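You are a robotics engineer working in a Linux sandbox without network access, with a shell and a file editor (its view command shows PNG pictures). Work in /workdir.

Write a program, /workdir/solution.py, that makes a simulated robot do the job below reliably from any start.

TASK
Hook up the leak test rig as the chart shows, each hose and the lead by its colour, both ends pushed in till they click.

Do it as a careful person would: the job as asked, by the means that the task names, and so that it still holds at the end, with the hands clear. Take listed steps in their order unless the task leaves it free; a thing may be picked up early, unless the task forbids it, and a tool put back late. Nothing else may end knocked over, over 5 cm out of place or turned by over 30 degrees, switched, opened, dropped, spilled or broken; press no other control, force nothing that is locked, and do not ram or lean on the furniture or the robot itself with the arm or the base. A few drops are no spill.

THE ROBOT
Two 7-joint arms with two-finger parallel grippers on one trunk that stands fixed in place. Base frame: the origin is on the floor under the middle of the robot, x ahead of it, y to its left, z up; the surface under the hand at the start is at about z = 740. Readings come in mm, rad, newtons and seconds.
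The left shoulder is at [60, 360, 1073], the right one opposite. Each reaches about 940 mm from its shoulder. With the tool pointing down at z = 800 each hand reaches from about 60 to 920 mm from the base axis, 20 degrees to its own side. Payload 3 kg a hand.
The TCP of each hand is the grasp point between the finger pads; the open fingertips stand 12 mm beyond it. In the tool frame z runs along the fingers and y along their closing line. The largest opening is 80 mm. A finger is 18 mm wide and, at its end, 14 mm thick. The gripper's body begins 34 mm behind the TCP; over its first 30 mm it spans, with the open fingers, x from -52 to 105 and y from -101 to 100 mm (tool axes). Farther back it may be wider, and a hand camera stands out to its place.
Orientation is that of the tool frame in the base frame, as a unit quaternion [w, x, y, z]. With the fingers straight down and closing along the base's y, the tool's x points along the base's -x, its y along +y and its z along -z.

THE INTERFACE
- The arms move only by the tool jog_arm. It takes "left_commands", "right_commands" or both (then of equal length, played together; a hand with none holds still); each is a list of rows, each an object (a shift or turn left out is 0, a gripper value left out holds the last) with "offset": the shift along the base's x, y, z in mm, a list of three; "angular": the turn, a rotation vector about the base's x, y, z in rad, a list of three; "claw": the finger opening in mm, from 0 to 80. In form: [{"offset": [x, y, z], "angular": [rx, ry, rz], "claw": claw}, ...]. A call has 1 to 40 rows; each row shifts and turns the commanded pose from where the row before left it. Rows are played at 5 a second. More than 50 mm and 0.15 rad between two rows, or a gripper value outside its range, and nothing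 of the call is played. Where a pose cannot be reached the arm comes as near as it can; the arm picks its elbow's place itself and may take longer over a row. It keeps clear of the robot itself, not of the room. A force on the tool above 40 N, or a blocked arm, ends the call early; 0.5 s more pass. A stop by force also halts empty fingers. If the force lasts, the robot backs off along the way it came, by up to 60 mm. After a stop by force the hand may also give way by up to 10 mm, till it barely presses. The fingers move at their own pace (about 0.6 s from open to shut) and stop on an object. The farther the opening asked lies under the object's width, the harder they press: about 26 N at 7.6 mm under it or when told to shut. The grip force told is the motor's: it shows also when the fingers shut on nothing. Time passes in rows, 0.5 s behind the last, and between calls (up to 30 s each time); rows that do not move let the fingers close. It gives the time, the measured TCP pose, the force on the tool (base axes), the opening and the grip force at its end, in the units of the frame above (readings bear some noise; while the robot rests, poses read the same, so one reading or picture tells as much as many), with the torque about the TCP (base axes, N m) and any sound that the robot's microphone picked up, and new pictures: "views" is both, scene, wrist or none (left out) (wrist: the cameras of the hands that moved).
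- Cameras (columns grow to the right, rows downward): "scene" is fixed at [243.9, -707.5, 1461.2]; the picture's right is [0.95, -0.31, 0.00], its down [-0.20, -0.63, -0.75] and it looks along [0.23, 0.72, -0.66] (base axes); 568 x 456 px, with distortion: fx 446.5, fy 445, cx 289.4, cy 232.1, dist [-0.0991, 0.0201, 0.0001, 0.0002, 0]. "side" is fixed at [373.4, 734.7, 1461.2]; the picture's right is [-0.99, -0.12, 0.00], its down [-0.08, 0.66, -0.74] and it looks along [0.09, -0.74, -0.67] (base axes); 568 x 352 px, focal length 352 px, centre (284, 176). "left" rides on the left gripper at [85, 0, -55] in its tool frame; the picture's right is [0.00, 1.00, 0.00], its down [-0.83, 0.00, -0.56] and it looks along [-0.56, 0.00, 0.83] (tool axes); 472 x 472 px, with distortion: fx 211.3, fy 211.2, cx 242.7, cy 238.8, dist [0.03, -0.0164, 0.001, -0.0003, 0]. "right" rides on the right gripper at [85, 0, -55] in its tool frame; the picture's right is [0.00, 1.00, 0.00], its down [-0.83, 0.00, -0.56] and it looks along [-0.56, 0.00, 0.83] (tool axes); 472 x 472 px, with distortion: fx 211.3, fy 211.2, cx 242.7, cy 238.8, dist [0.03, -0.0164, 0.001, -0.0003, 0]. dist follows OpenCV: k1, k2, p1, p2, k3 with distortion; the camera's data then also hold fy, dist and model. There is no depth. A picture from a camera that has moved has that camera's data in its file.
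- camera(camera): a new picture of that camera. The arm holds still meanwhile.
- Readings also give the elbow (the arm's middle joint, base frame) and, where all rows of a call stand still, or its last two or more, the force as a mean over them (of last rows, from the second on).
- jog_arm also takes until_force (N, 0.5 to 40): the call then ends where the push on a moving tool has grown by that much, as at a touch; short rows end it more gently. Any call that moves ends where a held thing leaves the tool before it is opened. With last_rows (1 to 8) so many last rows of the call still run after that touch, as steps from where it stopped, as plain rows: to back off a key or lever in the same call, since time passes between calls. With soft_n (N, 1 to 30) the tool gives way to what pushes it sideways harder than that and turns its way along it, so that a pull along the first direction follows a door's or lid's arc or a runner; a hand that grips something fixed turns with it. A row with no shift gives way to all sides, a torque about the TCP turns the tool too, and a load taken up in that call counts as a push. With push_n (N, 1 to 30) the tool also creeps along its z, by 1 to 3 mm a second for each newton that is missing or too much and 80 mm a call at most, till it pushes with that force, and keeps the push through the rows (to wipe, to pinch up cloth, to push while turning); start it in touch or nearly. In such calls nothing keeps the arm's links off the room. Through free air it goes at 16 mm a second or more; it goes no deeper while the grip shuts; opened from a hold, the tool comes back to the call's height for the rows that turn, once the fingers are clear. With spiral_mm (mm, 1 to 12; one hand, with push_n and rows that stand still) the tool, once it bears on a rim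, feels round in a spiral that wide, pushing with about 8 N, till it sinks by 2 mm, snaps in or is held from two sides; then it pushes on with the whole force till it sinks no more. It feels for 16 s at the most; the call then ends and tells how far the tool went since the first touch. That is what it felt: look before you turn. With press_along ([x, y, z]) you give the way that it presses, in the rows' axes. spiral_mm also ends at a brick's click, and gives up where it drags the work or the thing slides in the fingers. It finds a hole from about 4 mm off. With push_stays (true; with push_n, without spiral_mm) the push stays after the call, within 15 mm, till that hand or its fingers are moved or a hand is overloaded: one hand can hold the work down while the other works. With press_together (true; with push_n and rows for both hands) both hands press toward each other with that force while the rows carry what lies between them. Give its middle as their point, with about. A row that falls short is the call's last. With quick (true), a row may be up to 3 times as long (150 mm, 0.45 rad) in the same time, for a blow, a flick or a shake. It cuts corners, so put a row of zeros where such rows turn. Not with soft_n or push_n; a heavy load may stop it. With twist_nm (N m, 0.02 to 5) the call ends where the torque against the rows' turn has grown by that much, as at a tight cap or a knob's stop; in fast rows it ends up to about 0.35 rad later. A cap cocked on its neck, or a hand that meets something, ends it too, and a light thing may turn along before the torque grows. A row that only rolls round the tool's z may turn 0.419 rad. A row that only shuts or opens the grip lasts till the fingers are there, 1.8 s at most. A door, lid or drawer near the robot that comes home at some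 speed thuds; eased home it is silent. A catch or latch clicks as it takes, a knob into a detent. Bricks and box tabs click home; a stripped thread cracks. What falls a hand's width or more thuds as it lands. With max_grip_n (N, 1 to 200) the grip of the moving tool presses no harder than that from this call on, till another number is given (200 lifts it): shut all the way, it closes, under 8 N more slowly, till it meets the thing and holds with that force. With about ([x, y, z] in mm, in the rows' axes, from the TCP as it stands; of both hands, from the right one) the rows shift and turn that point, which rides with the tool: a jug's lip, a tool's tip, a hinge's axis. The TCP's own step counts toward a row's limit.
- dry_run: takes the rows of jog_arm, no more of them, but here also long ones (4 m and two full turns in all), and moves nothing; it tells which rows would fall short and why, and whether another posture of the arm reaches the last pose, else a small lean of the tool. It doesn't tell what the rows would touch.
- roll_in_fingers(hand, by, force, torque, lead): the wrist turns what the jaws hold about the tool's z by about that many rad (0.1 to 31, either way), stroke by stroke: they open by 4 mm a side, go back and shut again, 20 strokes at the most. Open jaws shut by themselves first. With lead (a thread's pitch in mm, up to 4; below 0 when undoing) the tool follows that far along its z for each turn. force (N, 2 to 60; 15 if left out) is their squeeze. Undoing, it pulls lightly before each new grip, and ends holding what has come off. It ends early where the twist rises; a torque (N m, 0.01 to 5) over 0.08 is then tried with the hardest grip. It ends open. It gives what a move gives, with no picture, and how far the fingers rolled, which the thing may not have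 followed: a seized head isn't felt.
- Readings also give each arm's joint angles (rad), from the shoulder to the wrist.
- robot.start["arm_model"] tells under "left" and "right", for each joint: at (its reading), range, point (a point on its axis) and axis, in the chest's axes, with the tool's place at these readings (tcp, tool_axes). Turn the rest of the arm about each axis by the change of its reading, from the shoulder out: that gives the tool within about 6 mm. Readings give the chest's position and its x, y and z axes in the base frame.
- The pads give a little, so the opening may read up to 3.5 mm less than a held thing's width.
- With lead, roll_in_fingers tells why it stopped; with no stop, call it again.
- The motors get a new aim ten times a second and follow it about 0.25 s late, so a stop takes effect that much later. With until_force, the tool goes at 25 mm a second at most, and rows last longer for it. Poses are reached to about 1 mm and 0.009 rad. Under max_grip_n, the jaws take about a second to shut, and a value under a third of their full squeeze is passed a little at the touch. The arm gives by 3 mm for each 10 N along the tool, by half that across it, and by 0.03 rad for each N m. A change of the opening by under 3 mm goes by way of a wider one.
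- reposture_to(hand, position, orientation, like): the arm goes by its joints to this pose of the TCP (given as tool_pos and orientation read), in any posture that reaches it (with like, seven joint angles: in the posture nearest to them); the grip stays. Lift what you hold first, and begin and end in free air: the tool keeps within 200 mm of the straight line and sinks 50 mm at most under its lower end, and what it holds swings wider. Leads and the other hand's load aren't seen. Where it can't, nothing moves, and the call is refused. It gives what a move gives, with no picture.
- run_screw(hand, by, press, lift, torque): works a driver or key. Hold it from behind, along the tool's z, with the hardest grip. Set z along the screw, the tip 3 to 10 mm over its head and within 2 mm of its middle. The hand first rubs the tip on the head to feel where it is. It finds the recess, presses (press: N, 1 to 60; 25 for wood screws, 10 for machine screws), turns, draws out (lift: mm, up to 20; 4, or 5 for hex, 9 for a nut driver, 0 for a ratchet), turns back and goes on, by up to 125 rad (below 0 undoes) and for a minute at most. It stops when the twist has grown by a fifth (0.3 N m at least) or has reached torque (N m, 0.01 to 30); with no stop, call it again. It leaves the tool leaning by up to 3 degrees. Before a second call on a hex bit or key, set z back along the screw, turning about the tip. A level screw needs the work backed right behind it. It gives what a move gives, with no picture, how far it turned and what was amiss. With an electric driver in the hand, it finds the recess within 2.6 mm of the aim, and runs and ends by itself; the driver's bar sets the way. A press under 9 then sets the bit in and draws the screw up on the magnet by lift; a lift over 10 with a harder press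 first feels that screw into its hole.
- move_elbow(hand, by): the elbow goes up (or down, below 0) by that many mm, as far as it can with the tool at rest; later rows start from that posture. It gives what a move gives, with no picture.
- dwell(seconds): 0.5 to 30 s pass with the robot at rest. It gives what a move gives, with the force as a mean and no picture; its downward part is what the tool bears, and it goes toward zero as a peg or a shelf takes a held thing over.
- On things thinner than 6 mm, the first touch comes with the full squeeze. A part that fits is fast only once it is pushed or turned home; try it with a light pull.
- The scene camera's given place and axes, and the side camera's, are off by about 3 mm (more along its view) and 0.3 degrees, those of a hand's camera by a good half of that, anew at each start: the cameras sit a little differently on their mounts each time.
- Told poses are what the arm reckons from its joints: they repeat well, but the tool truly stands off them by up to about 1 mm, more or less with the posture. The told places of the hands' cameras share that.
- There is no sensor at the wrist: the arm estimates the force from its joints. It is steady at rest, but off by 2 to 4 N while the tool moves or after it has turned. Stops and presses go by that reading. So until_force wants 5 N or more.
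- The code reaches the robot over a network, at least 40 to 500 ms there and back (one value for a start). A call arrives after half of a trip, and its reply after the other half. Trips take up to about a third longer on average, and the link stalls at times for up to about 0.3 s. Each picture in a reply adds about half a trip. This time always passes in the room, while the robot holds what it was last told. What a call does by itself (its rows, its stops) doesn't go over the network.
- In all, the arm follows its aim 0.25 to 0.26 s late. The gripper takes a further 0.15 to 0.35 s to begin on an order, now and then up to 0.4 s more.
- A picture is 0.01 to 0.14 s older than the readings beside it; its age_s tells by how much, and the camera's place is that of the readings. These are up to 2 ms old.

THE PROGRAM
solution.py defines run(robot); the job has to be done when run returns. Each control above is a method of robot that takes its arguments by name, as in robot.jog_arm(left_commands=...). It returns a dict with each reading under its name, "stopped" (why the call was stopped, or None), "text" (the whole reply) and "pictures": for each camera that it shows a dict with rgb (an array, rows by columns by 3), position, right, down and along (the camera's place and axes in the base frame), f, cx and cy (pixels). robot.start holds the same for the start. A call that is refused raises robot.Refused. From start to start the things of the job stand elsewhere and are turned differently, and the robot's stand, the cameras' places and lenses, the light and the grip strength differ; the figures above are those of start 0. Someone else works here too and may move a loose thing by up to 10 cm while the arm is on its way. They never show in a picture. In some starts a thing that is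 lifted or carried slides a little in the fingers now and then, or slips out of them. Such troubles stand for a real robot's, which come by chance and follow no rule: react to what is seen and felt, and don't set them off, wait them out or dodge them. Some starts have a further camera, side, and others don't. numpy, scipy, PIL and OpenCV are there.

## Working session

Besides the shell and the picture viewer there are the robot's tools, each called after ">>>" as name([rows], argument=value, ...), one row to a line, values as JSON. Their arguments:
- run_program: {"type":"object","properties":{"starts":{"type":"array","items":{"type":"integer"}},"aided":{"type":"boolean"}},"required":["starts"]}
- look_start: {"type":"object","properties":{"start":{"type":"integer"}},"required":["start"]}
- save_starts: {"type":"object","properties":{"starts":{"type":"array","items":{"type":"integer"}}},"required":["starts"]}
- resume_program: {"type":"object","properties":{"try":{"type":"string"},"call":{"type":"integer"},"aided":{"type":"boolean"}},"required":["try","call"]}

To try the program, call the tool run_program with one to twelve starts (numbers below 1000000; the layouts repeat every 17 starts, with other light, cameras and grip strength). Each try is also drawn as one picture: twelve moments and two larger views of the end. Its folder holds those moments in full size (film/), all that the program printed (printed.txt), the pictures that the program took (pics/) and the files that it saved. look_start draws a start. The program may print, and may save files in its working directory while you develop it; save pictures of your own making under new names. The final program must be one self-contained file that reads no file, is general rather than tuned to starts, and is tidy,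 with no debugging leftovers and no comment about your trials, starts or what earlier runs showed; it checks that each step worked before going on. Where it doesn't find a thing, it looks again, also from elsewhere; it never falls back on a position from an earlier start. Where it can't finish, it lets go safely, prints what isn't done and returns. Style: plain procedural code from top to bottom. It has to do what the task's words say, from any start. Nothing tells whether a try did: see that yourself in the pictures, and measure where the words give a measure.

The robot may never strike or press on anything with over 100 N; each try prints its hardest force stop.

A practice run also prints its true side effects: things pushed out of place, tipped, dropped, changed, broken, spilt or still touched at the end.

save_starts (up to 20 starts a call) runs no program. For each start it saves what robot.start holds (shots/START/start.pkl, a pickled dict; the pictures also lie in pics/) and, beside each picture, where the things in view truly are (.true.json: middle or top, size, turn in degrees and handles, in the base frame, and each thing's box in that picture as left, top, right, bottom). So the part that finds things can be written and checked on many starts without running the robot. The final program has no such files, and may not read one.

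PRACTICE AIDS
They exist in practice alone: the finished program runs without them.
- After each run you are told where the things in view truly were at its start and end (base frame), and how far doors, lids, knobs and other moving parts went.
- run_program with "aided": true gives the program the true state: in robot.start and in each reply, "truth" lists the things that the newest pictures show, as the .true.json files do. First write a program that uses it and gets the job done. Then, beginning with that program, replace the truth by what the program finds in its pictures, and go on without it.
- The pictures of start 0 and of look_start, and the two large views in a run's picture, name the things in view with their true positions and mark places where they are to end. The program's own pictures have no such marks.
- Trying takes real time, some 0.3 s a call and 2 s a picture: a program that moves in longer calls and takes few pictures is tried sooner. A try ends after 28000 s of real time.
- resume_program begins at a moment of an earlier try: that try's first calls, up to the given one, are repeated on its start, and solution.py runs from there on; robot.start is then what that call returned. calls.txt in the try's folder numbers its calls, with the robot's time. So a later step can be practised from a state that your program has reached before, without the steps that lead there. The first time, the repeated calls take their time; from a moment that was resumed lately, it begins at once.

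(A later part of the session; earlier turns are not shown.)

```bash
cd /workdir; cat src/p3*.py src/p4*.py
```

```text
# ---------------------------------------------------------------- the rig and its chart

def port_score(picture, centres):
    """How much the picture looks like a port (hole, brass disc, dark rim, panel) at each centre."""
    rings = np.array([(0.0, 1, 0.0, 0.0), (2.0, 4, 0.1, 0.1), (6.3, 12, 0.75, 1.0),
                      (10.3, 12, 0.3, 0.2), (14.5, 12, 1.0, 0.0)])
    counts = rings[:, 1].astype(int)
    radius, _, light, brass = np.repeat(rings, counts, 0).T
    angles = np.concatenate([2 * np.pi * (np.arange(count) + 0.5) / count for count in counts])
    offsets = np.stack([0 * radius, radius * np.cos(angles), radius * np.sin(angles)], -1)
    log = np.log(picture.rgb + 12)
    features = np.dstack([log.mean(2), log[..., :2].mean(2) - log[..., 2], open_view(picture)])
    values = sample(features, project(picture, centres[..., None, :] + offsets))
    score = 0
    for channel, pattern in enumerate((light, brass)):
        seen = values[..., channel] - values[..., channel].mean(-1, keepdims=True)
        pattern = (pattern - pattern.mean()) / np.linalg.norm(pattern - pattern.mean())
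        score = score + seen @ pattern / np.sqrt((seen * seen).sum(-1) + 0.04 ** 2 * len(pattern)) / 2
    return score * (values[..., 2].min(-1) > 0.5)


def best_port(picture, near):
    """The best place for a port close to a point and at its height, and its score."""
    for steps in (np.arange(-12, 12.1, 1.0), np.arange(-1, 1.1, 0.2)):
        centres = near + grid(steps, steps, [0]).reshape(-1, 3)
        score = port_score(picture, centres)
        near = centres[score.argmax()]
    return near, score.max()


def row_of_ports(pictures):
    """The ports that show in one straight row, from left to right."""
    centres = grid(np.arange(400, 900, 2.5), np.arange(-650, 650, 2.5), [PORT_HEIGHT])[:, :, 0]
    score = np.max([[port_score(picture, part) for part in np.split(centres, 8)] for picture in pictures], 0)
    score = np.concatenate(score)
    found = tuple(peaks(score, 15, 0.35)[:40].T)
    places, weights = centres[found], score[found]
    best = np.zeros(len(places), bool)
    for first in places:
        for second in places:
            if second[1] - first[1] > 200:
                inside = np.abs((places - first)[:, :2] @ unit(heading_of(second - first) + 90)) < 9
                if weights[inside].sum() > weights[best].sum():
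                    best = inside
    places = places[best][:PORTS]
    return places[np.argsort(-places[:, 1])]


def measure_ports(job, pictures, ports):
    """The ports' places that fit all pictures best. Notes how far each camera sits shifted and turned on its hand."""
    doubt = np.r_[np.tile((1.7, 1.7, 2.5, 0.003, 0.003, 0.003), len(HANDS)), np.full(2 * PORTS, 10)]
    rows, offsets = [np.diag(0.6 / doubt)], [np.zeros(len(doubt))]
    for picture, (number, port) in product(pictures, enumerate(ports)):
        seen, score = best_port(picture, port)
        ray = seen - picture.place
        if score > 0.6 and ray[0] > 0.3 * np.linalg.norm(ray):
            across = np.eye(3) - np.outer(ray, ray) / (ray @ ray)
            by_mount, by_port = np.zeros((len(HANDS), 6, 3)), np.zeros((PORTS, 2, 3))
            by_mount[HANDS.index(picture.hand)] = -np.vstack([picture.axes, np.cross(picture.axes, ray)])
            by_port[number] = np.eye(3)[:2]
            rows.append(across @ np.vstack([*by_mount, *by_port]).T)
            offsets.append(across @ (seen - port))
    mounts, shifts = np.split(np.linalg.lstsq(np.vstack(rows), np.concatenate(offsets), rcond=None)[0], [6 * len(HANDS)])
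    job.mounts = dict(zip(HANDS, mounts.reshape(-1, 2, 3)))
    return ports + np.insert(shifts.reshape(-1, 2), 2, 0, 1)


def set_frame(job, ports):
    """Put the rig's frame on the row of ports, and note the room that the rig takes up."""
    turn = Rotation.from_euler("z", -np.arctan(np.polyfit(ports[:, 1], ports[:, 0], 1)[0])).as_matrix()
    along = (ports - ports.mean(0)) @ turn[:, 1]
    origin = ports.mean(0) + turn[:, 1] * (along[0] + along[-1]) / 2 - (0, 0, PORT_HEIGHT)
    job.ports = (ports - origin) @ turn * (0, 1, 0) + (0, 0, PORT_HEIGHT)
    job.origin, job.axes = job.origin + job.axes @ origin, job.axes @ turn
    job.aim = {hand: ((tcp - origin) @ turn, turn.T @ axes) for hand, (tcp, axes) in job.aim.items()}
    y = job.ports[:, 1]
    job.boxes = [((0, y[0] - 39, 0), (80, y[0] + 39, 82)),              # tank: block
                 ((10, y[0] - 30, 0), (70, y[0] + 30, 148)),            # tank: dome
                 ((26, y[0] - 18, 0), (60, y[0] + 18, 157)),            # tank: top
                 ((0, y[1] - 39, 0), (80, y[1] + 39, 140)),             # regulator
                 ((0, y[6] - 30, 0), (140, y[2] + 30, 137)),            # meter
                 ((-2, y[9] - 36, 0), (120, y[7] + 36, 100)),           # chamber
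                 ((80, y[9] - 40, 0), (450, y[0] + 40, 200)),           # chart: foot
                 ((160, y[9] - 40, 0), (450, y[0] + 40, 370)),          # chart: top
                 ((260, -1500, 250), (450, 1500, 1000))]                # bins and wall


def find_rig(job):
    """Find the row of ports, looking again from elsewhere till all of them show, and measure it from more sides."""
    pictures, ports = [], []
    for x, y, z in ((400, 200, 260), (380, 130, 220), (430, 280, 240)):
        for hand in HANDS:
            travel(job, hand, (x, SIDE[hand] * y, z, 180, -15), claw=80)
            pictures.append(take_picture(job, hand))
        ports = row_of_ports(pictures)
        if len(ports) == PORTS:
            break
    else:
        raise Trouble("the ports were not found")
    middle = np.array([*ports.mean(0)[:2], 0, 0, 0])
    for hand, other in (HANDS, HANDS[::-1]):
        take_posture(job, other, middle + look_pose(other))
        for pose in (look_pose(hand, 0), (-170, 100 * SIDE[hand], HIGH, 90 * SIDE[hand], 20)):
            take_posture(job, hand, middle + pose)
            pictures.append(take_picture(job, hand))
    set_frame(job, measure_ports(job, pictures, ports))


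def wiring_in(picture):
    """The colours of the chart's ten lines from left to right, as most scans across them give them."""
    votes = Counter()
    across = np.arange(480, -480, -1.5)
    for slope in np.arange(-0.3, 0.31, 0.03):
        points = grid([250.0], across, np.arange(60, 360, 2.0))[0].transpose(1, 0, 2)
        points[..., 2] += slope * across
        tints = tints_at(picture, points, slice(len(COLOURS)))
        for scan in np.where(tints.max(-1) > 0.4, tints.argmax(-1), -1):
            runs = [(colour, len(list(run))) for colour, run in groupby(scan)]
            lines = [COLOURS[colour] if length < 12 else None for colour, length in runs if colour >= 0 and length > 1]
            for first in range(len(lines) - PORTS + 1):
                if all(lines[first:first + PORTS].count(colour) == 2 for colour in COLOURS):
                    votes[tuple(lines[first:first + PORTS])] += 1
    (best, most), (_, next_most) = (votes.most_common(2) + [(None, 0)] * 2)[:2]
    return best if most >= 5 and most > 2 * next_most else None


def read_chart(job):
    """Note each colour's inner and outer port, and the side to which its hose belongs."""
    for x, y, z in ((-20, 0, 340), (20, 90, 330), (20, -90, 330), (-70, 0, 330)):
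        travel(job, "left", (x, y, z, 180, -45))
        wiring = wiring_in(find_tints(take_picture(job, "left"), 41))
        if wiring:
            break
    else:
        raise Trouble("the chart could not be read")
    for colour in COLOURS:
        inner, outer = sorted((port for port in range(PORTS) if wiring[port] == colour),
                              key=lambda port: abs(job.ports[port, 1]))
        job.hoses[colour] = SimpleNamespace(colour=colour, ports=(inner, outer), side=np.sign(inner - outer),
                                            ends=[], line=None, heights=None, under=set(), pulls=[], tries=[])


# ---------------------------------------------------------------- finding the hoses

def coupling_score(picture, colour, poses):
    """How much the picture looks like a coupling of a colour at each pose (x, y, z, heading of the pin)."""
    own, brass = COLOURS.index(colour), COLOURS.index("yellow")
    parts = [(own, 1.0, grid(np.linspace(-12, 12, 7), (-6, -2, 2, 6))),          # body
             (own, -0.5, grid(np.linspace(-12, 12, 4), (-13.5, 13.5))),           # beside it
             (own, -0.3, grid((17.5,), (-8, -6, 6, 8))),                          # before it
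             (own, -0.3, grid((-17.5,), (-7, -3, 3, 7))),                         # ferrule
             (brass, 0.3, grid((18, 21, 23), (-1, 1))),                           # pin
             (own, 0.25, grid((-28, -32, -36, -40), (0,))),                       # hose
             (own, -0.25, grid((35, 39, 43), (0,)))]                              # beyond the pin
    offsets = [offsets.reshape(-1, 2) for _, _, offsets in parts]
    weights = np.concatenate([np.tile(np.eye(2)[int(channel != own)] * weight / len(part), (len(part), 1))
                              for (channel, weight, _), part in zip(parts, offsets)])
    tints = tints_at(picture, beside(poses, np.vstack(offsets)), [own, brass])
    return (tints * weights).sum((-1, -2))


def beside(poses, offsets):
    """The points that lie so far ahead and to the left of each pose (x, y, z, heading, ...)."""
    poses = np.asarray(poses, float)[..., None, :]
    flat = poses[..., :2] + offsets[:, :1] * unit(poses[..., 3]) + offsets[:, 1:] * unit(poses[..., 3] + 90)
    return np.concatenate([flat, np.broadcast_to(poses[..., 2:3], flat[..., :1].shape)], -1)


def fit_coupling(picture, colour, near, reach, swing):
    """The coupling's best pose within reach mm and swing degrees of a pose, and its score."""
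    for shifts, turns in ((np.arange(-reach, reach + 0.1, 2), np.arange(-swing, swing + 0.1, 10)),
                          (np.arange(-3, 3.1, 0.5), np.arange(-10, 11, 2))):
        poses = near + grid(shifts, shifts, [0], turns).reshape(-1, 4)
        score = coupling_score(picture, colour, poses)
        near = poses[score.argmax()]
    near = np.average(poses, 0, np.exp((score - score.max()) / 0.02))
    return np.array([*near[:3], wrap(near[3])]), score.max()


def nearest_view(pictures, points):
    """For each point, the number of the nearest picture that has it in open view."""
    return np.argmin([np.linalg.norm(points - picture.place, axis=-1) + 5000 * (1 - tints_at(picture, points, -1))
                      for picture in pictures], 0)


def find_bench(job, pictures):
    """The bench's front, left and right edges: the first sharp and lasting steps in colour."""
    def edge(points, way):
        picture = pictures[np.bincount(nearest_view(pictures, points[len(points) // 2])).argmax()]
        level = np.percentile(np.log(sample(picture.rgb, project(picture, points)) + 5), 70, 1)
        level = ndimage.median_filter(level, (41, 1), mode="reflect")
        steps = np.flatnonzero(np.abs(level[6:] - level[:-6]).max(1) > 0.2)
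        return points[steps[0] + 4 if len(steps) else -1, 0, way]

    front = edge(grid(np.arange(-150, -450, -1.0), np.arange(-150, 150, 5), [0])[:, :, 0], 0)
    left, right = (edge(grid(np.arange(front + 30, -40, 4), side * np.arange(450, 800.0), [0])[:, :, 0]
                        .transpose(1, 0, 2), 1) for side in (1, -1))
    job.bench = SimpleNamespace(front=front, left=left, right=right)


def edge_room(job, x, y):
    """How far places are from the bench's nearest edge; below 0 beyond it."""
    return np.minimum(x - job.bench.front, np.minimum(y - job.bench.right, job.bench.left - y))


def bench_map(job, pictures):
    """The bench seen from above: each cell's place, and its share of each colour."""
    cells = grid(np.arange(job.bench.front + 3, 160, CELL), np.arange(job.bench.right + 3, job.bench.left - 3, CELL),
                 [4.0])[:, :, 0]
    view = nearest_view(pictures, cells)
    tints = np.zeros((*cells.shape[:2], len(COLOURS)), np.float32)
    for number, picture in enumerate(pictures):
        tints[view == number] = tints_at(picture, cells[view == number], slice(len(COLOURS)))
    for front, beyond in ((4, 52), (60, 130)):
        tints[(cells[..., 0] > front) & (np.abs(cells[..., 1]) < job.ports[0, 1] + beyond)] = 0
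    return cells, tints


def loose_couplings(pictures, cells, tint, colour, count, plugs):
    """The poses of up to count couplings of a colour that lie on the bench."""
    blobs = cv2.GaussianBlur(cv2.erode(tint, np.ones((4, 4))), (0, 0), 2.5)
    fits = []
    for cell in peaks(blobs, 9, 0.15)[:7]:
        near = np.array([*cells[tuple(cell)][:2], RADIUS + 1, 0])
        if all(np.linalg.norm(near[:2] - plug) > 35 for plug in plugs):
            fits.append(fit_coupling(pictures[nearest_view(pictures, near[None, :3])[0]], colour, near, 6, 175))
    found = []
    for pose, score in sorted(fits, key=lambda fit: -fit[1]):
        if score > SURE and all(np.linalg.norm(pose[:2] - other[:2]) > 17 for other in found):
            found.append(pose)
    return found[:count]


def trace_hose(cells, tint, start, end=None):
    """The way along a colour from one place to another, or else to where the colour ends."""
    number = np.arange(tint.size).reshape(tint.shape)
    cost = 1 + 30 * (1 - np.minimum(cv2.GaussianBlur(tint, (0, 0), 0.8) / 0.55, 1)) ** 2 + 2 * (1 - tint)
    pairs = [(number[1:], number[:-1], 1), (number[:, 1:], number[:, :-1], 1),
             (number[1:, 1:], number[:-1, :-1], 1.41), (number[1:, :-1], number[:-1, 1:], 1.41)]
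    first, second = (np.concatenate([pair[k].ravel() for pair in pairs]) for k in (0, 1))
    length = np.concatenate([np.full(pair[0].size, pair[2] * CELL / 2) for pair in pairs])
    graph = coo_matrix((length * (cost.flat[first] + cost.flat[second]), (first, second)), (tint.size, tint.size))
    places = cells[..., :2].reshape(-1, 2)
    total, before = dijkstra(graph, False, np.linalg.norm(places - start, axis=1).argmin(), True)
    if end is None:
        back = np.where(before < 0, number.ravel(), before)
        gone = np.linalg.norm(places - places[back], axis=1)
        for _ in range(9):
            gone, back = gone + gone[back], back[back]
        way = [np.argmax((gone - total / 5) * (gone < 1.2 * HOSE) * (tint.ravel() > 0.6))]
    else:
        way = [np.linalg.norm(places - end, axis=1).argmin()]
    while before[way[-1]] >= 0:
        way.append(before[way[-1]])
    smooth = ndimage.gaussian_filter1d(places[way[::-1]], 2.5, axis=0, mode="nearest")
    return np.vstack([start, smooth, places[way[0]]])


def resample(points):
    """Points one link apart along a line."""
    along = np.concatenate([[0], np.cumsum(np.linalg.norm(np.diff(points, axis=0), axis=1))])
    marks = np.linspace(0, along[-1], max(int(round(along[-1] / LINK)), 2) + 1)
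    return np.stack([np.interp(marks, along, points[:, k]) for k in range(points.shape[1])], 1)


def seen_on_bench(pictures, point):
    """Where on the bench map a point above the bench shows."""
    place = pictures[nearest_view(pictures, point[None])[0]].place
    return (place + (point - place) * (place[2] - 4) / (place[2] - point[2]))[:2]


def loose_ends(job, hose):
    return [end for end, port in enumerate(hose.ports) if port not in job.plugged]


def raise_line(job, hose, pictures, mapped):
    """Correct the line of a hose that sinks from its plugs to the bench, and so shows shifted on the bench's map."""
    flat, along = np.insert(hose.line, 2, 4, 1), LINK * np.arange(len(hose.line))
    eyes = np.array([picture.place for picture in mapped])[nearest_view(mapped, flat)]
    from_plug = np.min([way for port, way in zip(hose.ports, (along, along[::-1])) if port in job.plugged], 0)
    heights = np.clip(PORT_HEIGHT + 5 - np.outer((0.22, 0.19, 0.25, 0.16, 0.28, 0.13, 0.1), from_plug), 4, PORT_HEIGHT)
    lines = flat + (eyes - flat) * ((heights - 4) / (eyes[:, 2] - 4))[..., None]
    fits = sum(tints_at(picture, lines, COLOURS.index(hose.colour)).sum(1) for picture in pictures)
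    line = resample(lines[np.argmax(fits - 0.2 * np.arange(len(lines)))])
    hose.line, hose.heights = line[:, :2], line[:, 2]


def find_hose(job, hose, pictures, mapped, cells, tints):
    """Note a hose's loose couplings and its line from end to end. Tells whether all of it was seen.

    End 0 is for the inner port and end 1 for the outer one. An end is None if it is plugged in or not seen.
    A part that hangs over the bench's edge is taken to lie flat beyond it.
    """
    tint, plugged = tints[..., COLOURS.index(hose.colour)], [port in job.plugged for port in hose.ports]
    plugs = [job.ports[port] for port in hose.ports if port in job.plugged]
    loose = loose_couplings(mapped, cells, tint, hose.colour, 2 - len(plugs),
                            [seen_on_bench(mapped, plug - (BODY / 2, 0, 0)) for plug in plugs])
    loose.sort(key=lambda pose: hose.side * pose[1])
    tails = [pose[:2] for pose in loose] + [seen_on_bench(mapped, plug - (BODY + FERRULE, 0, 0)) for plug in plugs]
    hose.ends, hose.line = [None, None], None
    if not tails:
        return False
    way = resample(trace_hose(cells, tint, *tails))
    if len(tails) == 1 and edge_room(job, *way[-1]) < 15:
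        hanging = max(HOSE + BODY + 2 * FERRULE - LINK * (len(way) - 1), LINK)
        way = resample(np.vstack([way, way[-1] + hanging * unit(heading_of(way[-1] - way[-3]))]))
    hose.line, hose.heights = way, np.full(len(way), 4.0)
    for pose, stub in zip(loose, (way[:5], way[:-6:-1])):
        if unit(pose[3]) @ (stub[-1] - stub[0]) > 0:
            pose[3] = wrap(pose[3] + 180)
    hose.ends = (loose + [None, None])[:2]
    starts_at_outer_end = plugged[0] == bool(loose) if any(plugged) else hose.side * (way[0, 1] - way[-1, 1]) > 0
    if starts_at_outer_end and len(loose) < 2 and not all(plugged):
        hose.ends, hose.line = hose.ends[::-1], hose.line[::-1]
    if plugs:
        raise_line(job, hose, pictures, mapped)
    return len(tails) == 2


def crossings(chains, other):
    """Which rods of chains cross which rods of another chain, and where. Points are complex numbers."""
    starts, rods, others = chains[..., :-1, None], np.diff(chains)[..., None], np.diff(other)
    apart, slant = (other[:-1] - starts).conj(), (rods.conj() * others).imag + 1e-9
    along, along_other = (apart * others).imag / slant, (apart * rods).imag / slant
    return (along >= 0) & (along < 1) & (along_other >= 0) & (along_other < 1), along


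def note_layers(job, pictures):
    """Note for each hose which others lie across it."""
    hoses = [hose for hose in job.hoses.values() if hose.line is not None]
    for hose in hoses:
        hose.under = set()
    for pair in combinations(hoses, 2):
        line = pair[0].line
        crossed, along = crossings(line @ (1, 1j), pair[1].line @ (1, 1j))
        for rod, share in zip(np.nonzero(crossed)[0], along[crossed]):
            points = grid((-2, 0, 2), (-2, 0, 2), [0]).reshape(-1, 3) + (*line[rod] + share * (line[rod + 1] - line[rod]), 5)
            picture = pictures[nearest_view(pictures, points)[0]]
            lower, upper = sorted(pair, key=lambda hose: tints_at(picture, points, COLOURS.index(hose.colour)).sum())
            lower.under.add(upper.colour)


def look_pose(hand, y=410.0, x=-134.0):
    """A pose from which a hand looks down on the bench; as given, the one where it waits while idle."""
    return np.array([x, y * SIDE[hand], HIGH, 180, 4])


def go_to_look(job, hand, *place):
    pose = look_pose(hand, *place)
    if np.abs(where(job, hand, 180) - pose).max() > 5:
        take_posture(job, hand, pose)
    if job.reading[hand + "_finger_gap"] < 70:
        set_fingers(job, hand, 80)


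def survey(job, hand):
    """Find all hoses anew, looking again from elsewhere if an end does not show. The given hand moves first."""
    other = HANDS[hand == "left"]
    for middle, outer, x in ((0, 410, -134), (90, 330, -100), (-70, 480, -150)):
        pictures = []
        for looker, y in ((hand, middle), (hand, outer), (other, outer)):
            go_to_look(job, looker, y, x)
            pictures.append(find_tints(take_picture(job, looker), 51))
        if job.bench is None:
            find_bench(job, pictures)
        check_plugs(job, pictures)
        maps = [(views, *bench_map(job, views)) for views in (pictures, pictures[:1])]
        seen = [find_hose(job, hose, pictures, *maps[not loose_ends(job, hose)]) for hose in job.hoses.values()]
        note_layers(job, pictures)
        if all(seen):
            break
    for looker in HANDS:
        go_to_look(job, looker)


def check_plugs(job, pictures):
    """Strike off the ports whose couplings no longer sit in them."""
    for hose in job.hoses.values():
        for port in job.plugged & set(hose.ports):
            seat = np.array([-BODY / 2, *job.ports[port, 1:], 0])
            pose, score = fit_coupling(pictures[nearest_view(pictures, seat[None, :3])[0]], hose.colour, seat, 14, 0)
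            if score < 0.35:
                job.plugged.discard(port)
```

```bash
cd /workdir; cat src/p5*.py
```

```text
# ---------------------------------------------------------------- planning

def hand_points():
    """Points on the outside of a hand, in the tool's frame."""
    ring = unit(np.arange(0, 360, 22.5))
    return np.vstack([box_points((-9, 9), (-28, 28), (12, -10), 28),                     # fingertips
                      box_points((-28, 28), (-101, 101), (-34, -100), 24),               # body
                      box_points((-52, -40), (-22, 22), (-46, -82), 24),                 # connector
                      [(x, y, z) for x, z in ((75, -64), (95, -51), (111, -70), (93, -84)) for y in (-21, 0, 21)],
                      np.insert(60 * ring, 2, -100, 1), np.insert(85 * ring, 2, -135, 1)])


HAND_POINTS = hand_points()


def hand_room(job, poses, plugs=()):
    """The least distance between the rig and a hand at each pose."""
    poses = np.asarray(poses, float)
    points = poses[..., None, :3] + HAND_POINTS @ np.swapaxes(tool_axes(poses), -1, -2)
    return distance_to_rig(job, points, plugs).min(-1)


def touch_height(lean):
    """The TCP's height when the fingertips touch the bench."""
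    return 12 * np.cos(np.radians(lean)) + 9 * np.abs(np.sin(np.radians(lean)))


def at_height(pose, z):
    return np.array([pose[0], pose[1], z, pose[3], pose[4]])


def clutter(job, hose, index, span, lines=True):
    """Discs (x, y, radius) that cover the couplings and the hoses' lines, but for a span round an index on one hose."""
    discs = [np.array([(1e4, 1e4, 0.0)])]
    for other in job.hoses.values():
        if other.line is None:
            continue
        kept = (np.abs(np.arange(len(other.line)) - index) > span) | (other is not hose)
        discs.append(np.insert(other.line[kept & lines], 2, 4.0, 1))
        for pose, counts in zip(other.ends, kept[[0, -1]]):
            if pose is not None and counts:
                along = np.array([-20, -7, 0, 7, 19, 26])
                discs.append(np.column_stack([pose[:2] + along[:, None] * unit(pose[3]), (4, 9, 9, 9, 4, 4)]))
    return np.vstack(discs)


def room_in(discs, poses, behind, ahead, aside):
    """The least distance between the discs and a patch of bench around each pose."""
    poses = np.asarray(poses, float)[..., None, :]
    offset = discs[:, :2] - poses[..., :2]
    along, across = ((offset * unit(poses[..., 3] + turn)).sum(-1) for turn in (0, 90))
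    beyond = np.maximum(-behind - along, along - ahead), np.abs(across) - np.asarray(aside)[..., None]
    outside = np.hypot(*np.maximum(beyond, 0)) + np.minimum(np.maximum(*beyond), 0)
    return (outside - discs[:, 2]).min(-1)


def grasp_of(couplings, lean):
    """The poses in which the hand takes couplings (x, y, z, heading) to plug them in."""
    place = couplings[..., :2] - GRIP_BACK * unit(couplings[..., 3])
    return np.stack(np.broadcast_arrays(place[..., 0], place[..., 1], touch_height(lean), couplings[..., 3], lean), -1)


def grasp_room(job, hose, end, grasps):
    """How far other things lie from the fingers at each grasp, and from the coupling that they take."""
    discs = clutter(job, hose, end * (len(hose.line) - 1), 8)
    return np.minimum(room_in(discs, grasps, 13, 14, 27), room_in(discs, grasps, 28, 30, 4))


def seated_poses(job, port):
    """The hand's poses with a coupling home in a port, at up to two leans that let the camera clear the device."""
    poses = np.array([(-BODY / 2 - GRIP_BACK, job.ports[port, 1], touch_height(lean) + PORT_HEIGHT - RADIUS + 1, 0, lean)
                      for lean in (35, 20, 39)])
    room = hand_room(SimpleNamespace(**{**vars(job), "plugged": set()}), poses)
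    return poses[room >= min(4, room.max())][:2]


def tried_at(hose, kind, place):
    """Whether a kind of hold has been tried more than once at this place of a hose."""
    return sum(tried == kind and np.linalg.norm(spot[:2] - place[:2]) < 15 for tried, spot in hose.tries) > 1


def plan_carry(job, port, coupling):
    """How an arm takes a coupling and carries it before a port, or None if neither can."""
    for seated, upright in product(seated_poses(job, port), (15, 0, 30)):
        grasp = grasp_of(coupling, seated[4])
        if hand_room(job, grasp) < 7 or edge_room(job, *coupling[:2]) < 8:
            continue
        lifted, before = at_height(grasp, CARRY) - (0, 0, 0, 0, upright * (grasp[0] < -115)), np.array([STAND_OFF, *seated[1:]])
        over = at_height(before, CARRY) - (4, 0, 0, 0, upright)
        detours = [[np.array([min(x, lifted[0]), *lifted[1:]]),
                    np.array([x, (lifted[1] + over[1]) / 2, CARRY, grasp[3] / 3, over[4]])] for x in (-135, -200)]
        carries = [[lifted, *detour, over, before] for detour in ([], *detours)]
        for carry in [carry for carry in carries if hand_room(job, between([grasp, *carry], 15, 8)).min() > 6][:1]:
            arm = choose_arm(job, [grasp, *carry, seated + (6, 0, 0, 0, 0)])
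            if arm:
                return SimpleNamespace(pose=grasp, carry=carry, **vars(arm))
    return None


def spot_of(port, coupling):
    """A key for roughly how a coupling lies."""
    return port, *np.round(coupling[[0, 1, 3]] / (24, 50, 25))


def can_carry(job, port, coupling):
    """Whether a coupling that lies about so can be carried to a port."""
    spot = spot_of(port, coupling)
    if spot not in job.spots:
        job.spots[spot] = plan_carry(job, port, coupling) is not None
    return job.spots[spot]


def plan_plug(job, hose, end):
    """A plan to plug in an end of a hose, or None if its coupling cannot be taken where it lies."""
    coupling = hose.ends[end]
    if coupling is None or tried_at(hose, "plug", coupling) or grasp_room(job, hose, end, grasp_of(coupling, 35)) < 1:
        return None
    carry = plan_carry(job, hose.ports[end], coupling)
    job.spots[spot_of(hose.ports[end], coupling)] = carry is not None
    return carry and SimpleNamespace(kind="plug", hose=hose, end=end, at_end=True, anchor=coupling, gap=26, **vars(carry))


def holds_at(job, hose, index):
    """The ways to get hold of a hose at a point: gripping its coupling, pinching it, or pressing on it to drag it.

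    Upright fingers that grip a coupling may stand on other hoses.
    """
    line, height, at_end, holds = hose.line, hose.heights[index], index in (0, len(hose.line) - 1), []
    anchor = hose.ends[index > 0] if at_end else np.array([*line[index], height, heading_of(line[index - 2] - line[index + 2])])
    if anchor is None or edge_room(job, *anchor[:2]) < 8:
        return []
    everything, couplings = (clutter(job, hose, index, 7 if at_end else 4, lines) for lines in (True, False))

    def add(kind, turn, lean, behind, gap, cost):
        pose = np.array([*anchor[:2] - behind * unit(turn), touch_height(lean), wrap(turn), lean])
        free, raised = (room_in(discs, pose, 11, 11, gap / 2 + 14) + 3 * (kind == "press") for discs in (everything, couplings))
        if free < 1 and kind == "grip" and lean == 0:
            free, cost = raised, cost + 25
        room = hand_room(job, pose)
        if room > (3 if kind == "press" else 7) and free > 1 and not tried_at(hose, kind, anchor):
            holds.append(SimpleNamespace(kind=kind, hose=hose, index=index, at_end=at_end, anchor=anchor, pose=pose, gap=gap,
                                         cost=cost + 2 * max(9 - free, 0) + max(15 - room, 0) + height - 4))

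    for skew, flip in product((0, 20, -20, 40, -40), (0, 180)):
        if not at_end:
            add("pinch", anchor[3] + skew + flip, 0, 0, 14 + height / 2 + abs(skew) / 2.2, 20 + abs(skew) / 2)
        elif abs(skew) < 30:
            for lean in (0, 35):
                add("grip", anchor[3] + skew + flip, lean, lean / 12, 26 + abs(skew) / 2, abs(skew) / 2 + lean / 10)
    if not at_end and height < 8:
        leaning = [(180, -20), (180, -29), (0, 35), (0, 43)] if anchor[0] > -110 else []
        for turn, lean in [(anchor[3] + 90, 0), (anchor[3] - 90, 0), *leaning]:
            add("press", turn, lean, 5 * np.sin(np.radians(lean)), 0, 55 + abs(lean) / 3)
    return holds


def holds_for(job, hose):
    """The best hold that an arm can reach on each stretch of a hose, not close to a plugged end."""
    margins = [17 if port in job.plugged else 4 for port in hose.ports]
    inner = np.arange(margins[0], len(hose.line) - margins[1])
    for stretch in [[0], [len(hose.line) - 1], *np.array_split(inner, len(inner) // 6 + 1)]:
        holds = sorted((hold for index in stretch for hold in holds_at(job, hose, index)), key=lambda hold: hold.cost)
        for hold in holds[:2] + holds[2::max(len(holds) // 5, 1)]:
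            if can_reach(job, hold.pose):
                hold.cost += 25 * sum(abs(hold.index - index) < 8 for index in hose.pulls[-4:])
                yield hold
                break


def moves_for(job, hold):
    """Some moves (x, y, turn) worth weighing for a hold."""
    hose, x = hold.hose, hold.anchor[0]
    moves = job.random.uniform((job.bench.front + 38 - x, -170, -70), (-60 - x, 170, 70), (500, 3))
    if hold.kind == "press":
        moves[:, 2] = 0
    if hold.index > len(hose.line) / 2 and hose.ports[0] not in job.plugged:
        moves[::2, 1] += 300 * hose.side
    for port, length in zip(hose.ports, (hold.index, len(hose.line) - hold.index)):
        if port in job.plugged:
            plug = job.ports[port, :2] - (BODY + FERRULE, 0)
            slack = max(LINK * length - 80, np.linalg.norm(hold.anchor[:2] - plug))
            moves = moves[np.linalg.norm(hold.anchor[:2] + moves[:, :2] - plug, axis=1) <= slack]
    drops = hold.pose + np.insert(moves, [2, 3], 0, 1)
    reach = np.min([out_of_reach(job, hand, drops) + out_of_reach(job, hand, hold.pose) for hand in HANDS], 0)
    return moves[(np.hypot(moves[:, 0], moves[:, 1]) > 25) & (reach < 10)]


def share_of(moves, share):
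    """So much of moves (x, y, turn) as is done at a share of the way: the hose leaves the devices early."""
    early = np.where(moves[..., 0] < 0, min(1, 3 * share), share)
    return np.stack([moves[..., 0] * early, moves[..., 1] * share, moves[..., 2] * share], -1)


def chain_of(line):
    """The joints of the chain of rods that stands for a hose, as complex numbers."""
    return np.interp(np.linspace(0, len(line) - 1, RODS + 1), np.arange(len(line)), line @ (1, 1j))


def dragged(job, hold, moves):
    """How a hose lies at the stages of each move of a hold, taking it for a springy chain that rubs on the bench."""
    hose, start = hold.hose, chain_of(hold.hose.line)
    lengths, angles = np.abs(np.diff(start)), np.unwrap(np.angle(np.diff(start)))
    middle, at = hose.line[hold.index] @ (1, 1j), hold.index * RODS / (len(hose.line) - 1)
    held = [round(at)] if hold.kind == "press" else min(int(at), RODS - 1) + np.arange(2)
    tied = 5.0 * np.isin(np.arange(RODS + 1), [ends for port, ends in zip(hose.ports, ((0, 1), (RODS - 1, RODS)))
                                               if port in job.plugged])
    weight = np.r_[4, np.ones(RODS - 1), 4]
    lifted = 1 if hold.kind == "press" else np.clip(np.abs(np.arange(RODS + 1) - at) / 1.5 - 0.5, 0.02, 1)
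    stiffness, bend = 300 if hose.colour == "black" else 900, np.diff(np.eye(RODS + 2)[2:], axis=0)
    before_joint, damped = np.tri(RODS + 1, RODS, -1), stiffness * bend.T @ bend + np.diag([0, 0] + [1000] * RODS)
    state = np.tile(np.r_[start[0].real, start[0].imag, angles], (len(moves), 1))
    stages = [np.tile(start, (len(moves), 1))]
    for share in np.arange(1, 12) / 9:
        chains = stages[-1]
        blocked = (chains.real > -8) & (np.abs(chains.imag) < job.ports[0, 1] + 40)
        goal = np.where(tied > 0, start, np.where(blocked, chains.imag * 1j - 8, chains))
        firm, rub = tied + 0.5 * blocked, weight
        if share <= 1:
            x, y, turn = share_of(moves, share).T[..., None]
            goal[:, held] = middle + x + 1j * y + (start[held] - middle) * np.exp(1j * np.radians(turn))
            firm[:, held], rub = 50, weight * lifted
        for least_slip in (10, 1):
            swings = 1j * before_joint * (lengths * np.exp(1j * state[:, 2:]))[:, None]
            jacobian = np.concatenate([np.broadcast_to([1, 1j], (len(moves), RODS + 1, 2)), swings], 2)
            pull = jacobian.conj().transpose(0, 2, 1) * (firm + rub / (np.abs(chains - stages[-1]) + least_slip))[:, None]
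            spring = stiffness * (state @ bend.T - 0.3 * np.diff(angles)) @ bend
            state = state + np.linalg.solve((pull @ jacobian).real + damped,
                                            (pull @ (goal - chains)[..., None]).real - spring[..., None])[..., 0]
            chains = state[:, :1] + 1j * state[:, 1:2] + (lengths * np.exp(1j * state[:, 2:])) @ before_joint.T
        stages.append(chains)
    return np.array(stages)


def other_hoses(job, hose):
    return [other for other in job.hoses.values() if other is not hose and other.line is not None]


def snag_cost(job, hold, stages):
    """A charge for each move by how far it drags other hoses along.

    Hoses catch on each other where a crossing comes or goes, unless a lifted coupling passes over a lower hose.
    """
    to_go = np.abs(np.diff(stages, axis=0)).max(2)[::-1].cumsum(0)[::-1]
    cost = np.zeros(stages.shape[1])
    for other in other_hoses(job, hold.hose):
        line = chain_of(other.line)
        changes = np.abs(np.diff(crossings(stages, line)[0].sum((2, 3)), axis=0))
        if hold.kind == "grip" and other.colour not in hold.hose.under:
            changes -= crossings(stages[..., -bool(hold.index)].T, line)[0].sum(2).T
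        cost += ((20 + to_go / 2) * (changes > 0)).max(0)
    return cost


def couplings_of(chains, end):
    """The poses of the couplings at one end of chains."""
    tip, inner = (chains[:, -1], chains[:, -2]) if end else (chains[:, 0], chains[:, 1])
    return np.column_stack([tip.real, tip.imag, np.full(len(tip), RADIUS + 1), np.degrees(np.angle(tip - inner))])


def waiting_hoses(job):
    """The hoses whose inner ends are still to be plugged in, from the outermost port inward."""
    return sorted((hose for hose in job.hoses.values() if hose.ports[0] not in job.plugged),
                  key=lambda hose: -abs(job.ports[hose.ports[0], 1]))


def room_to_take(job, hose, end, chains):
    """The hand's room at an end of each chain, once the inner ends that come before it are plugged in."""
    ports = [other.ports[0] for other in waiting_hoses(job)]
    earlier = ports[:ports.index(hose.ports[end])] if hose.ports[end] in ports else []
    return hand_room(job, grasp_of(couplings_of(chains, end), seated_poses(job, hose.ports[end])[0][4]), earlier)


def astray_by(job, hose, chains):
    """How far each chain reaches past its inner port toward the other side, or has its inner end short of it."""
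    past = hose.side * (job.ports[hose.ports[0], 1] - chains.imag)
    return np.maximum(past.max(1), -past[:, 0])


def end_cost(job, hose, end, chains):
    """How badly an end of each chain lies for being taken and plugged in."""
    seated = seated_poses(job, hose.ports[end])[0]
    grasps = grasp_of(couplings_of(chains, end), seated[4])
    hands = [hand for hand in HANDS if out_of_reach(job, hand, seated) < 5] or HANDS
    reach = [out_of_reach(job, hand, grasps, 35) + out_of_reach(job, hand, grasps + (0, 0, 80, 0, 0)) for hand in hands]
    return (3 * np.clip(18 - room_to_take(job, hose, end, chains), 0, 90)
            + 4 * np.clip(14 - grasp_room(job, hose, end, grasps), 0, 20) + np.min(reach, 0)
            + 0.1 * np.abs(grasps[:, 0] + 175) + 0.5 * np.maximum(np.abs(grasps[:, 3]) - 100, 0)
            + 0.15 * np.abs(grasps[:, 1] - seated[1] - hose.side * (20, 110)[end]))


def short_by(job, hose, chains):
    """How far the outer end of each chain is from being drawn out to the hose's own side."""
    parking = np.clip(job.ports[hose.ports[0], 1] + hose.side * HOSE, job.bench.right + 120, job.bench.left - 120)
    return np.maximum(hose.side * (parking - chains[:, -1].imag), 0)


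def lane_of(job, hose):
    """The x at which a hose is to wait, in the order in which the hoses of its side lie behind each other."""
    depth = chain_of(hose.line).real[RODS // 2:].mean()
    return job.bench.front / 2 - 38 + sum(27 * np.sign(depth - chain_of(other.line).real[RODS // 2:].mean())
                                          for other in other_hoses(job, hose) if other.side == hose.side)


def tangle_cost(job, hose, chains):
    """How often each chain crosses hoses that are not plugged in, and most of all those of the other side."""
    return sum((25 if other.side == hose.side else 70) * crossings(chains, chain_of(other.line))[0].sum((1, 2))
               for other in other_hoses(job, hose) if len(loose_ends(job, other)) == 2)


def shape_cost(job, hose, chains):
    """How bent each chain is, how near to the bench's edges, and how much it is in the way of the other hoses."""
    x, y, rods = chains.real, chains.imag, np.diff(chains)
    points = np.concatenate([chains, chains[:, :-1] + rods / 3, chains[:, 1:] - rods / 3], 1)
    edge = edge_room(job, x, y)
    cost = (3 * np.maximum(30 - edge.min(1), 0) + 2 * np.maximum(50 - edge[:, [0, -1]], 0).sum(1)
            + 2 * np.maximum(x + 10, 0).max(1) + 40 * (np.angle(rods[:, 1:] / rods[:, :-1]) ** 2).sum(1))
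    for other in other_hoses(job, hose):
        cost += 2 * (np.abs(chains[..., None] - other.line[::2] @ (1, 1j)).min(2) < 30).sum(1)
        cost += sum(2 * np.clip(38 - np.abs(points - coupling[:2] @ (1, 1j)).min(1), 0, 18)
                    for coupling in other.ends if coupling is not None)
    return cost


def lying_cost(job, hose, chains):
    """How badly each chain leaves a hose for being plugged in. The inner end counts once the outer one is drawn out."""
    ends, cost = loose_ends(job, hose), shape_cost(job, hose, chains)
    if len(ends) == 1:
        return cost + end_cost(job, hose, ends[0], chains)
    short, x = short_by(job, hose, chains), chains.real
    return (cost + tangle_cost(job, hose, chains) + 0.3 * short
            + np.maximum(np.maximum(astray_by(job, hose, chains), short - 30) - 20, 0)
            + 0.5 * np.abs(x - lane_of(job, hose)).mean(1) + 3 * np.maximum(x + 80, 0).mean(1)
            + np.minimum(end_cost(job, hose, 0, chains) + 2 * np.maximum(short - 90, 0), 300)
            + 0.5 * end_cost(job, hose, 1, chains))


def doubt_cost(job, hold, moves, stages):
    """A charge for how unsure each move is, above all near the bench's edge. It is least if the hose just trails."""
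    line = hold.hose.line
    pushed = (moves[:, :2] @ (line - line[hold.index]).T).max(1)
    per_mm = 0.04 + 0.004 * min(hold.index, len(line) - hold.index)
    doubt = per_mm * np.hypot(moves[:, 0], moves[:, 1]) + 0.0015 * pushed + (0.15 if hold.at_end else 0.3) * np.abs(moves[:, 2])
    return doubt + 2 * np.clip(25 + doubt - edge_room(job, stages.real, stages.imag)[4:].min((0, 2)), 0, 50)


def pull_options(job, hose):
    """Ways to move a hose, best first, each with its gain and how it leaves the coupling to be plugged in next."""
    end, options, present = loose_ends(job, hose)[0], {}, lying_cost(job, hose, chain_of(hose.line)[None])[0]
    for hold in holds_for(job, hose):
        moves = moves_for(job, hold)
        if not len(moves):
            continue
        stages = dragged(job, hold, moves)
        snags = snag_cost(job, hold, stages)
        landing = room_in(clutter(job, hose, 0, np.inf), hold.pose + np.insert(moves, [2, 3], 0, 1), 11, 11, 27)
        gains = present - (lying_cost(job, hose, stages[-1]) + snags + doubt_cost(job, hold, moves, stages)
                           + 2 * np.clip(5 - landing, 0, 15))
        for gain, snag, change, coupling in zip(gains, snags, moves, couplings_of(stages[-1], end)):
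            key = hold.index, snag > 0, spot_of(end, coupling)
            if key not in options or gain > options[key].gain:
                options[key] = SimpleNamespace(gain=gain, snag=snag, hold=hold, change=change, coupling=coupling)
    return sorted(options.values(), key=lambda option: option.hold.cost - option.gain)


def plan_pull(job, hose, gain, snag=np.inf):
    """A plan to move a hose so that it lies better by a gain, with so much snagging at most. None if there is none.

    Moves after which the next end can be carried to its port are preferred.
    """
    if hose.colour not in job.options:
        job.options[hose.colour] = pull_options(job, hose)
    options, hopeful = [option for option in job.options[hose.colour] if option.snag <= snag], []
    end = loose_ends(job, hose)[0]
    port, coupling = hose.ports[end], hose.ends[end]
    if coupling is not None and (end or short_by(job, hose, chain_of(hose.line)[None]) < 150):
        stuck = tried_at(hose, "plug", coupling) or not can_carry(job, port, coupling)
        hopeful = [option for option in options if job.spots.get(spot_of(port, option.coupling), True)
                   and option.gain > max(gain - 100 * stuck, options[0].gain - 70)]
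    for option in join((option for option in hopeful[:30] if can_carry(job, port, option.coupling)),
                       [option for option in options if option.gain > gain][:20]):
        hold, lift = option.hold, 0 if option.hold.kind == "press" else LIFT
        carry = [hold.pose + np.insert(share_of(option.change, share), [2, 3], (lift, 0)) for share in (0, 1 / 3, 1)]
        path = [hold.pose, *carry, at_height(carry[-1], hold.pose[2])]
        arm = hand_room(job, between(path, 15, 8)).min() > 3 and choose_arm(job, path)
        if arm:
            return SimpleNamespace(**vars(hold), **vars(arm), carry=carry)
    return None


def in_the_way(job, hose):
    """Whether a hose has yet to be drawn out to its own side, with room for the hand at its inner end."""
    chain, patience = chain_of(hose.line)[None], 15 * len(hose.pulls)
    if len(loose_ends(job, hose)) == 2 and (short_by(job, hose, chain) > 90 + patience or tangle_cost(job, hose, chain) >= 70
                                            or room_to_take(job, hose, 1, chain) < 0 and chain[0, -1].real > -60):
        return True
    return astray_by(job, hose, chain) > 60 + patience or room_to_take(job, hose, 0, chain) < 8


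def plans_for(job):
    """The steps to try, the most urgent first; None stands for one that cannot be planned.

    First the hoses are drawn apart and away from the devices, so that none will have to be threaded round another.
    Then the inner ends are plugged in from the outermost port inward, and last the outer ends from the innermost out.
    """
    hoses = [hose for hose in job.hoses.values() if hose.line is not None and loose_ends(job, hose)]
    for hose in hoses:
        if edge_room(job, *hose.line[[0, -1]].T).min() < 15 and len(hose.pulls) < 16:
            yield plan_pull(job, hose, 30)
    waiting = [hose for hose in waiting_hoses(job) if hose.line is not None]
    for (gain, snag), hose in product(((30, 0), (30, np.inf), (0, np.inf)), sorted(waiting, key=lambda hose: hose.line[:, 0].mean())):
        if len(hose.pulls) < 10 and in_the_way(job, hose):
            yield plan_pull(job, hose, gain, snag)
    outer = sorted((hose for hose in hoses if loose_ends(job, hose) == [1]), key=lambda hose: abs(job.ports[hose.ports[1], 1]))
    for hose in (outer + waiting if SEQ else waiting + outer):
        end = loose_ends(job, hose)[0]
        yield plan_plug(job, hose, end)
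        if len(hose.pulls) < 16:
            yield plan_pull(job, hose, 20)
            for other in hoses:
                if other is not hose and np.linalg.norm(other.line - hose.line[-end], axis=1).min() < 40:
                    yield plan_pull(job, other, 20)
    for gain, hose in product((0, -60, -200), sorted(hoses, key=lambda hose: len(hose.pulls))):
        yield plan_pull(job, hose, gain)


def next_plan(job):
    job.options = {}
    return next(filter(None, plans_for(job)), None)
```

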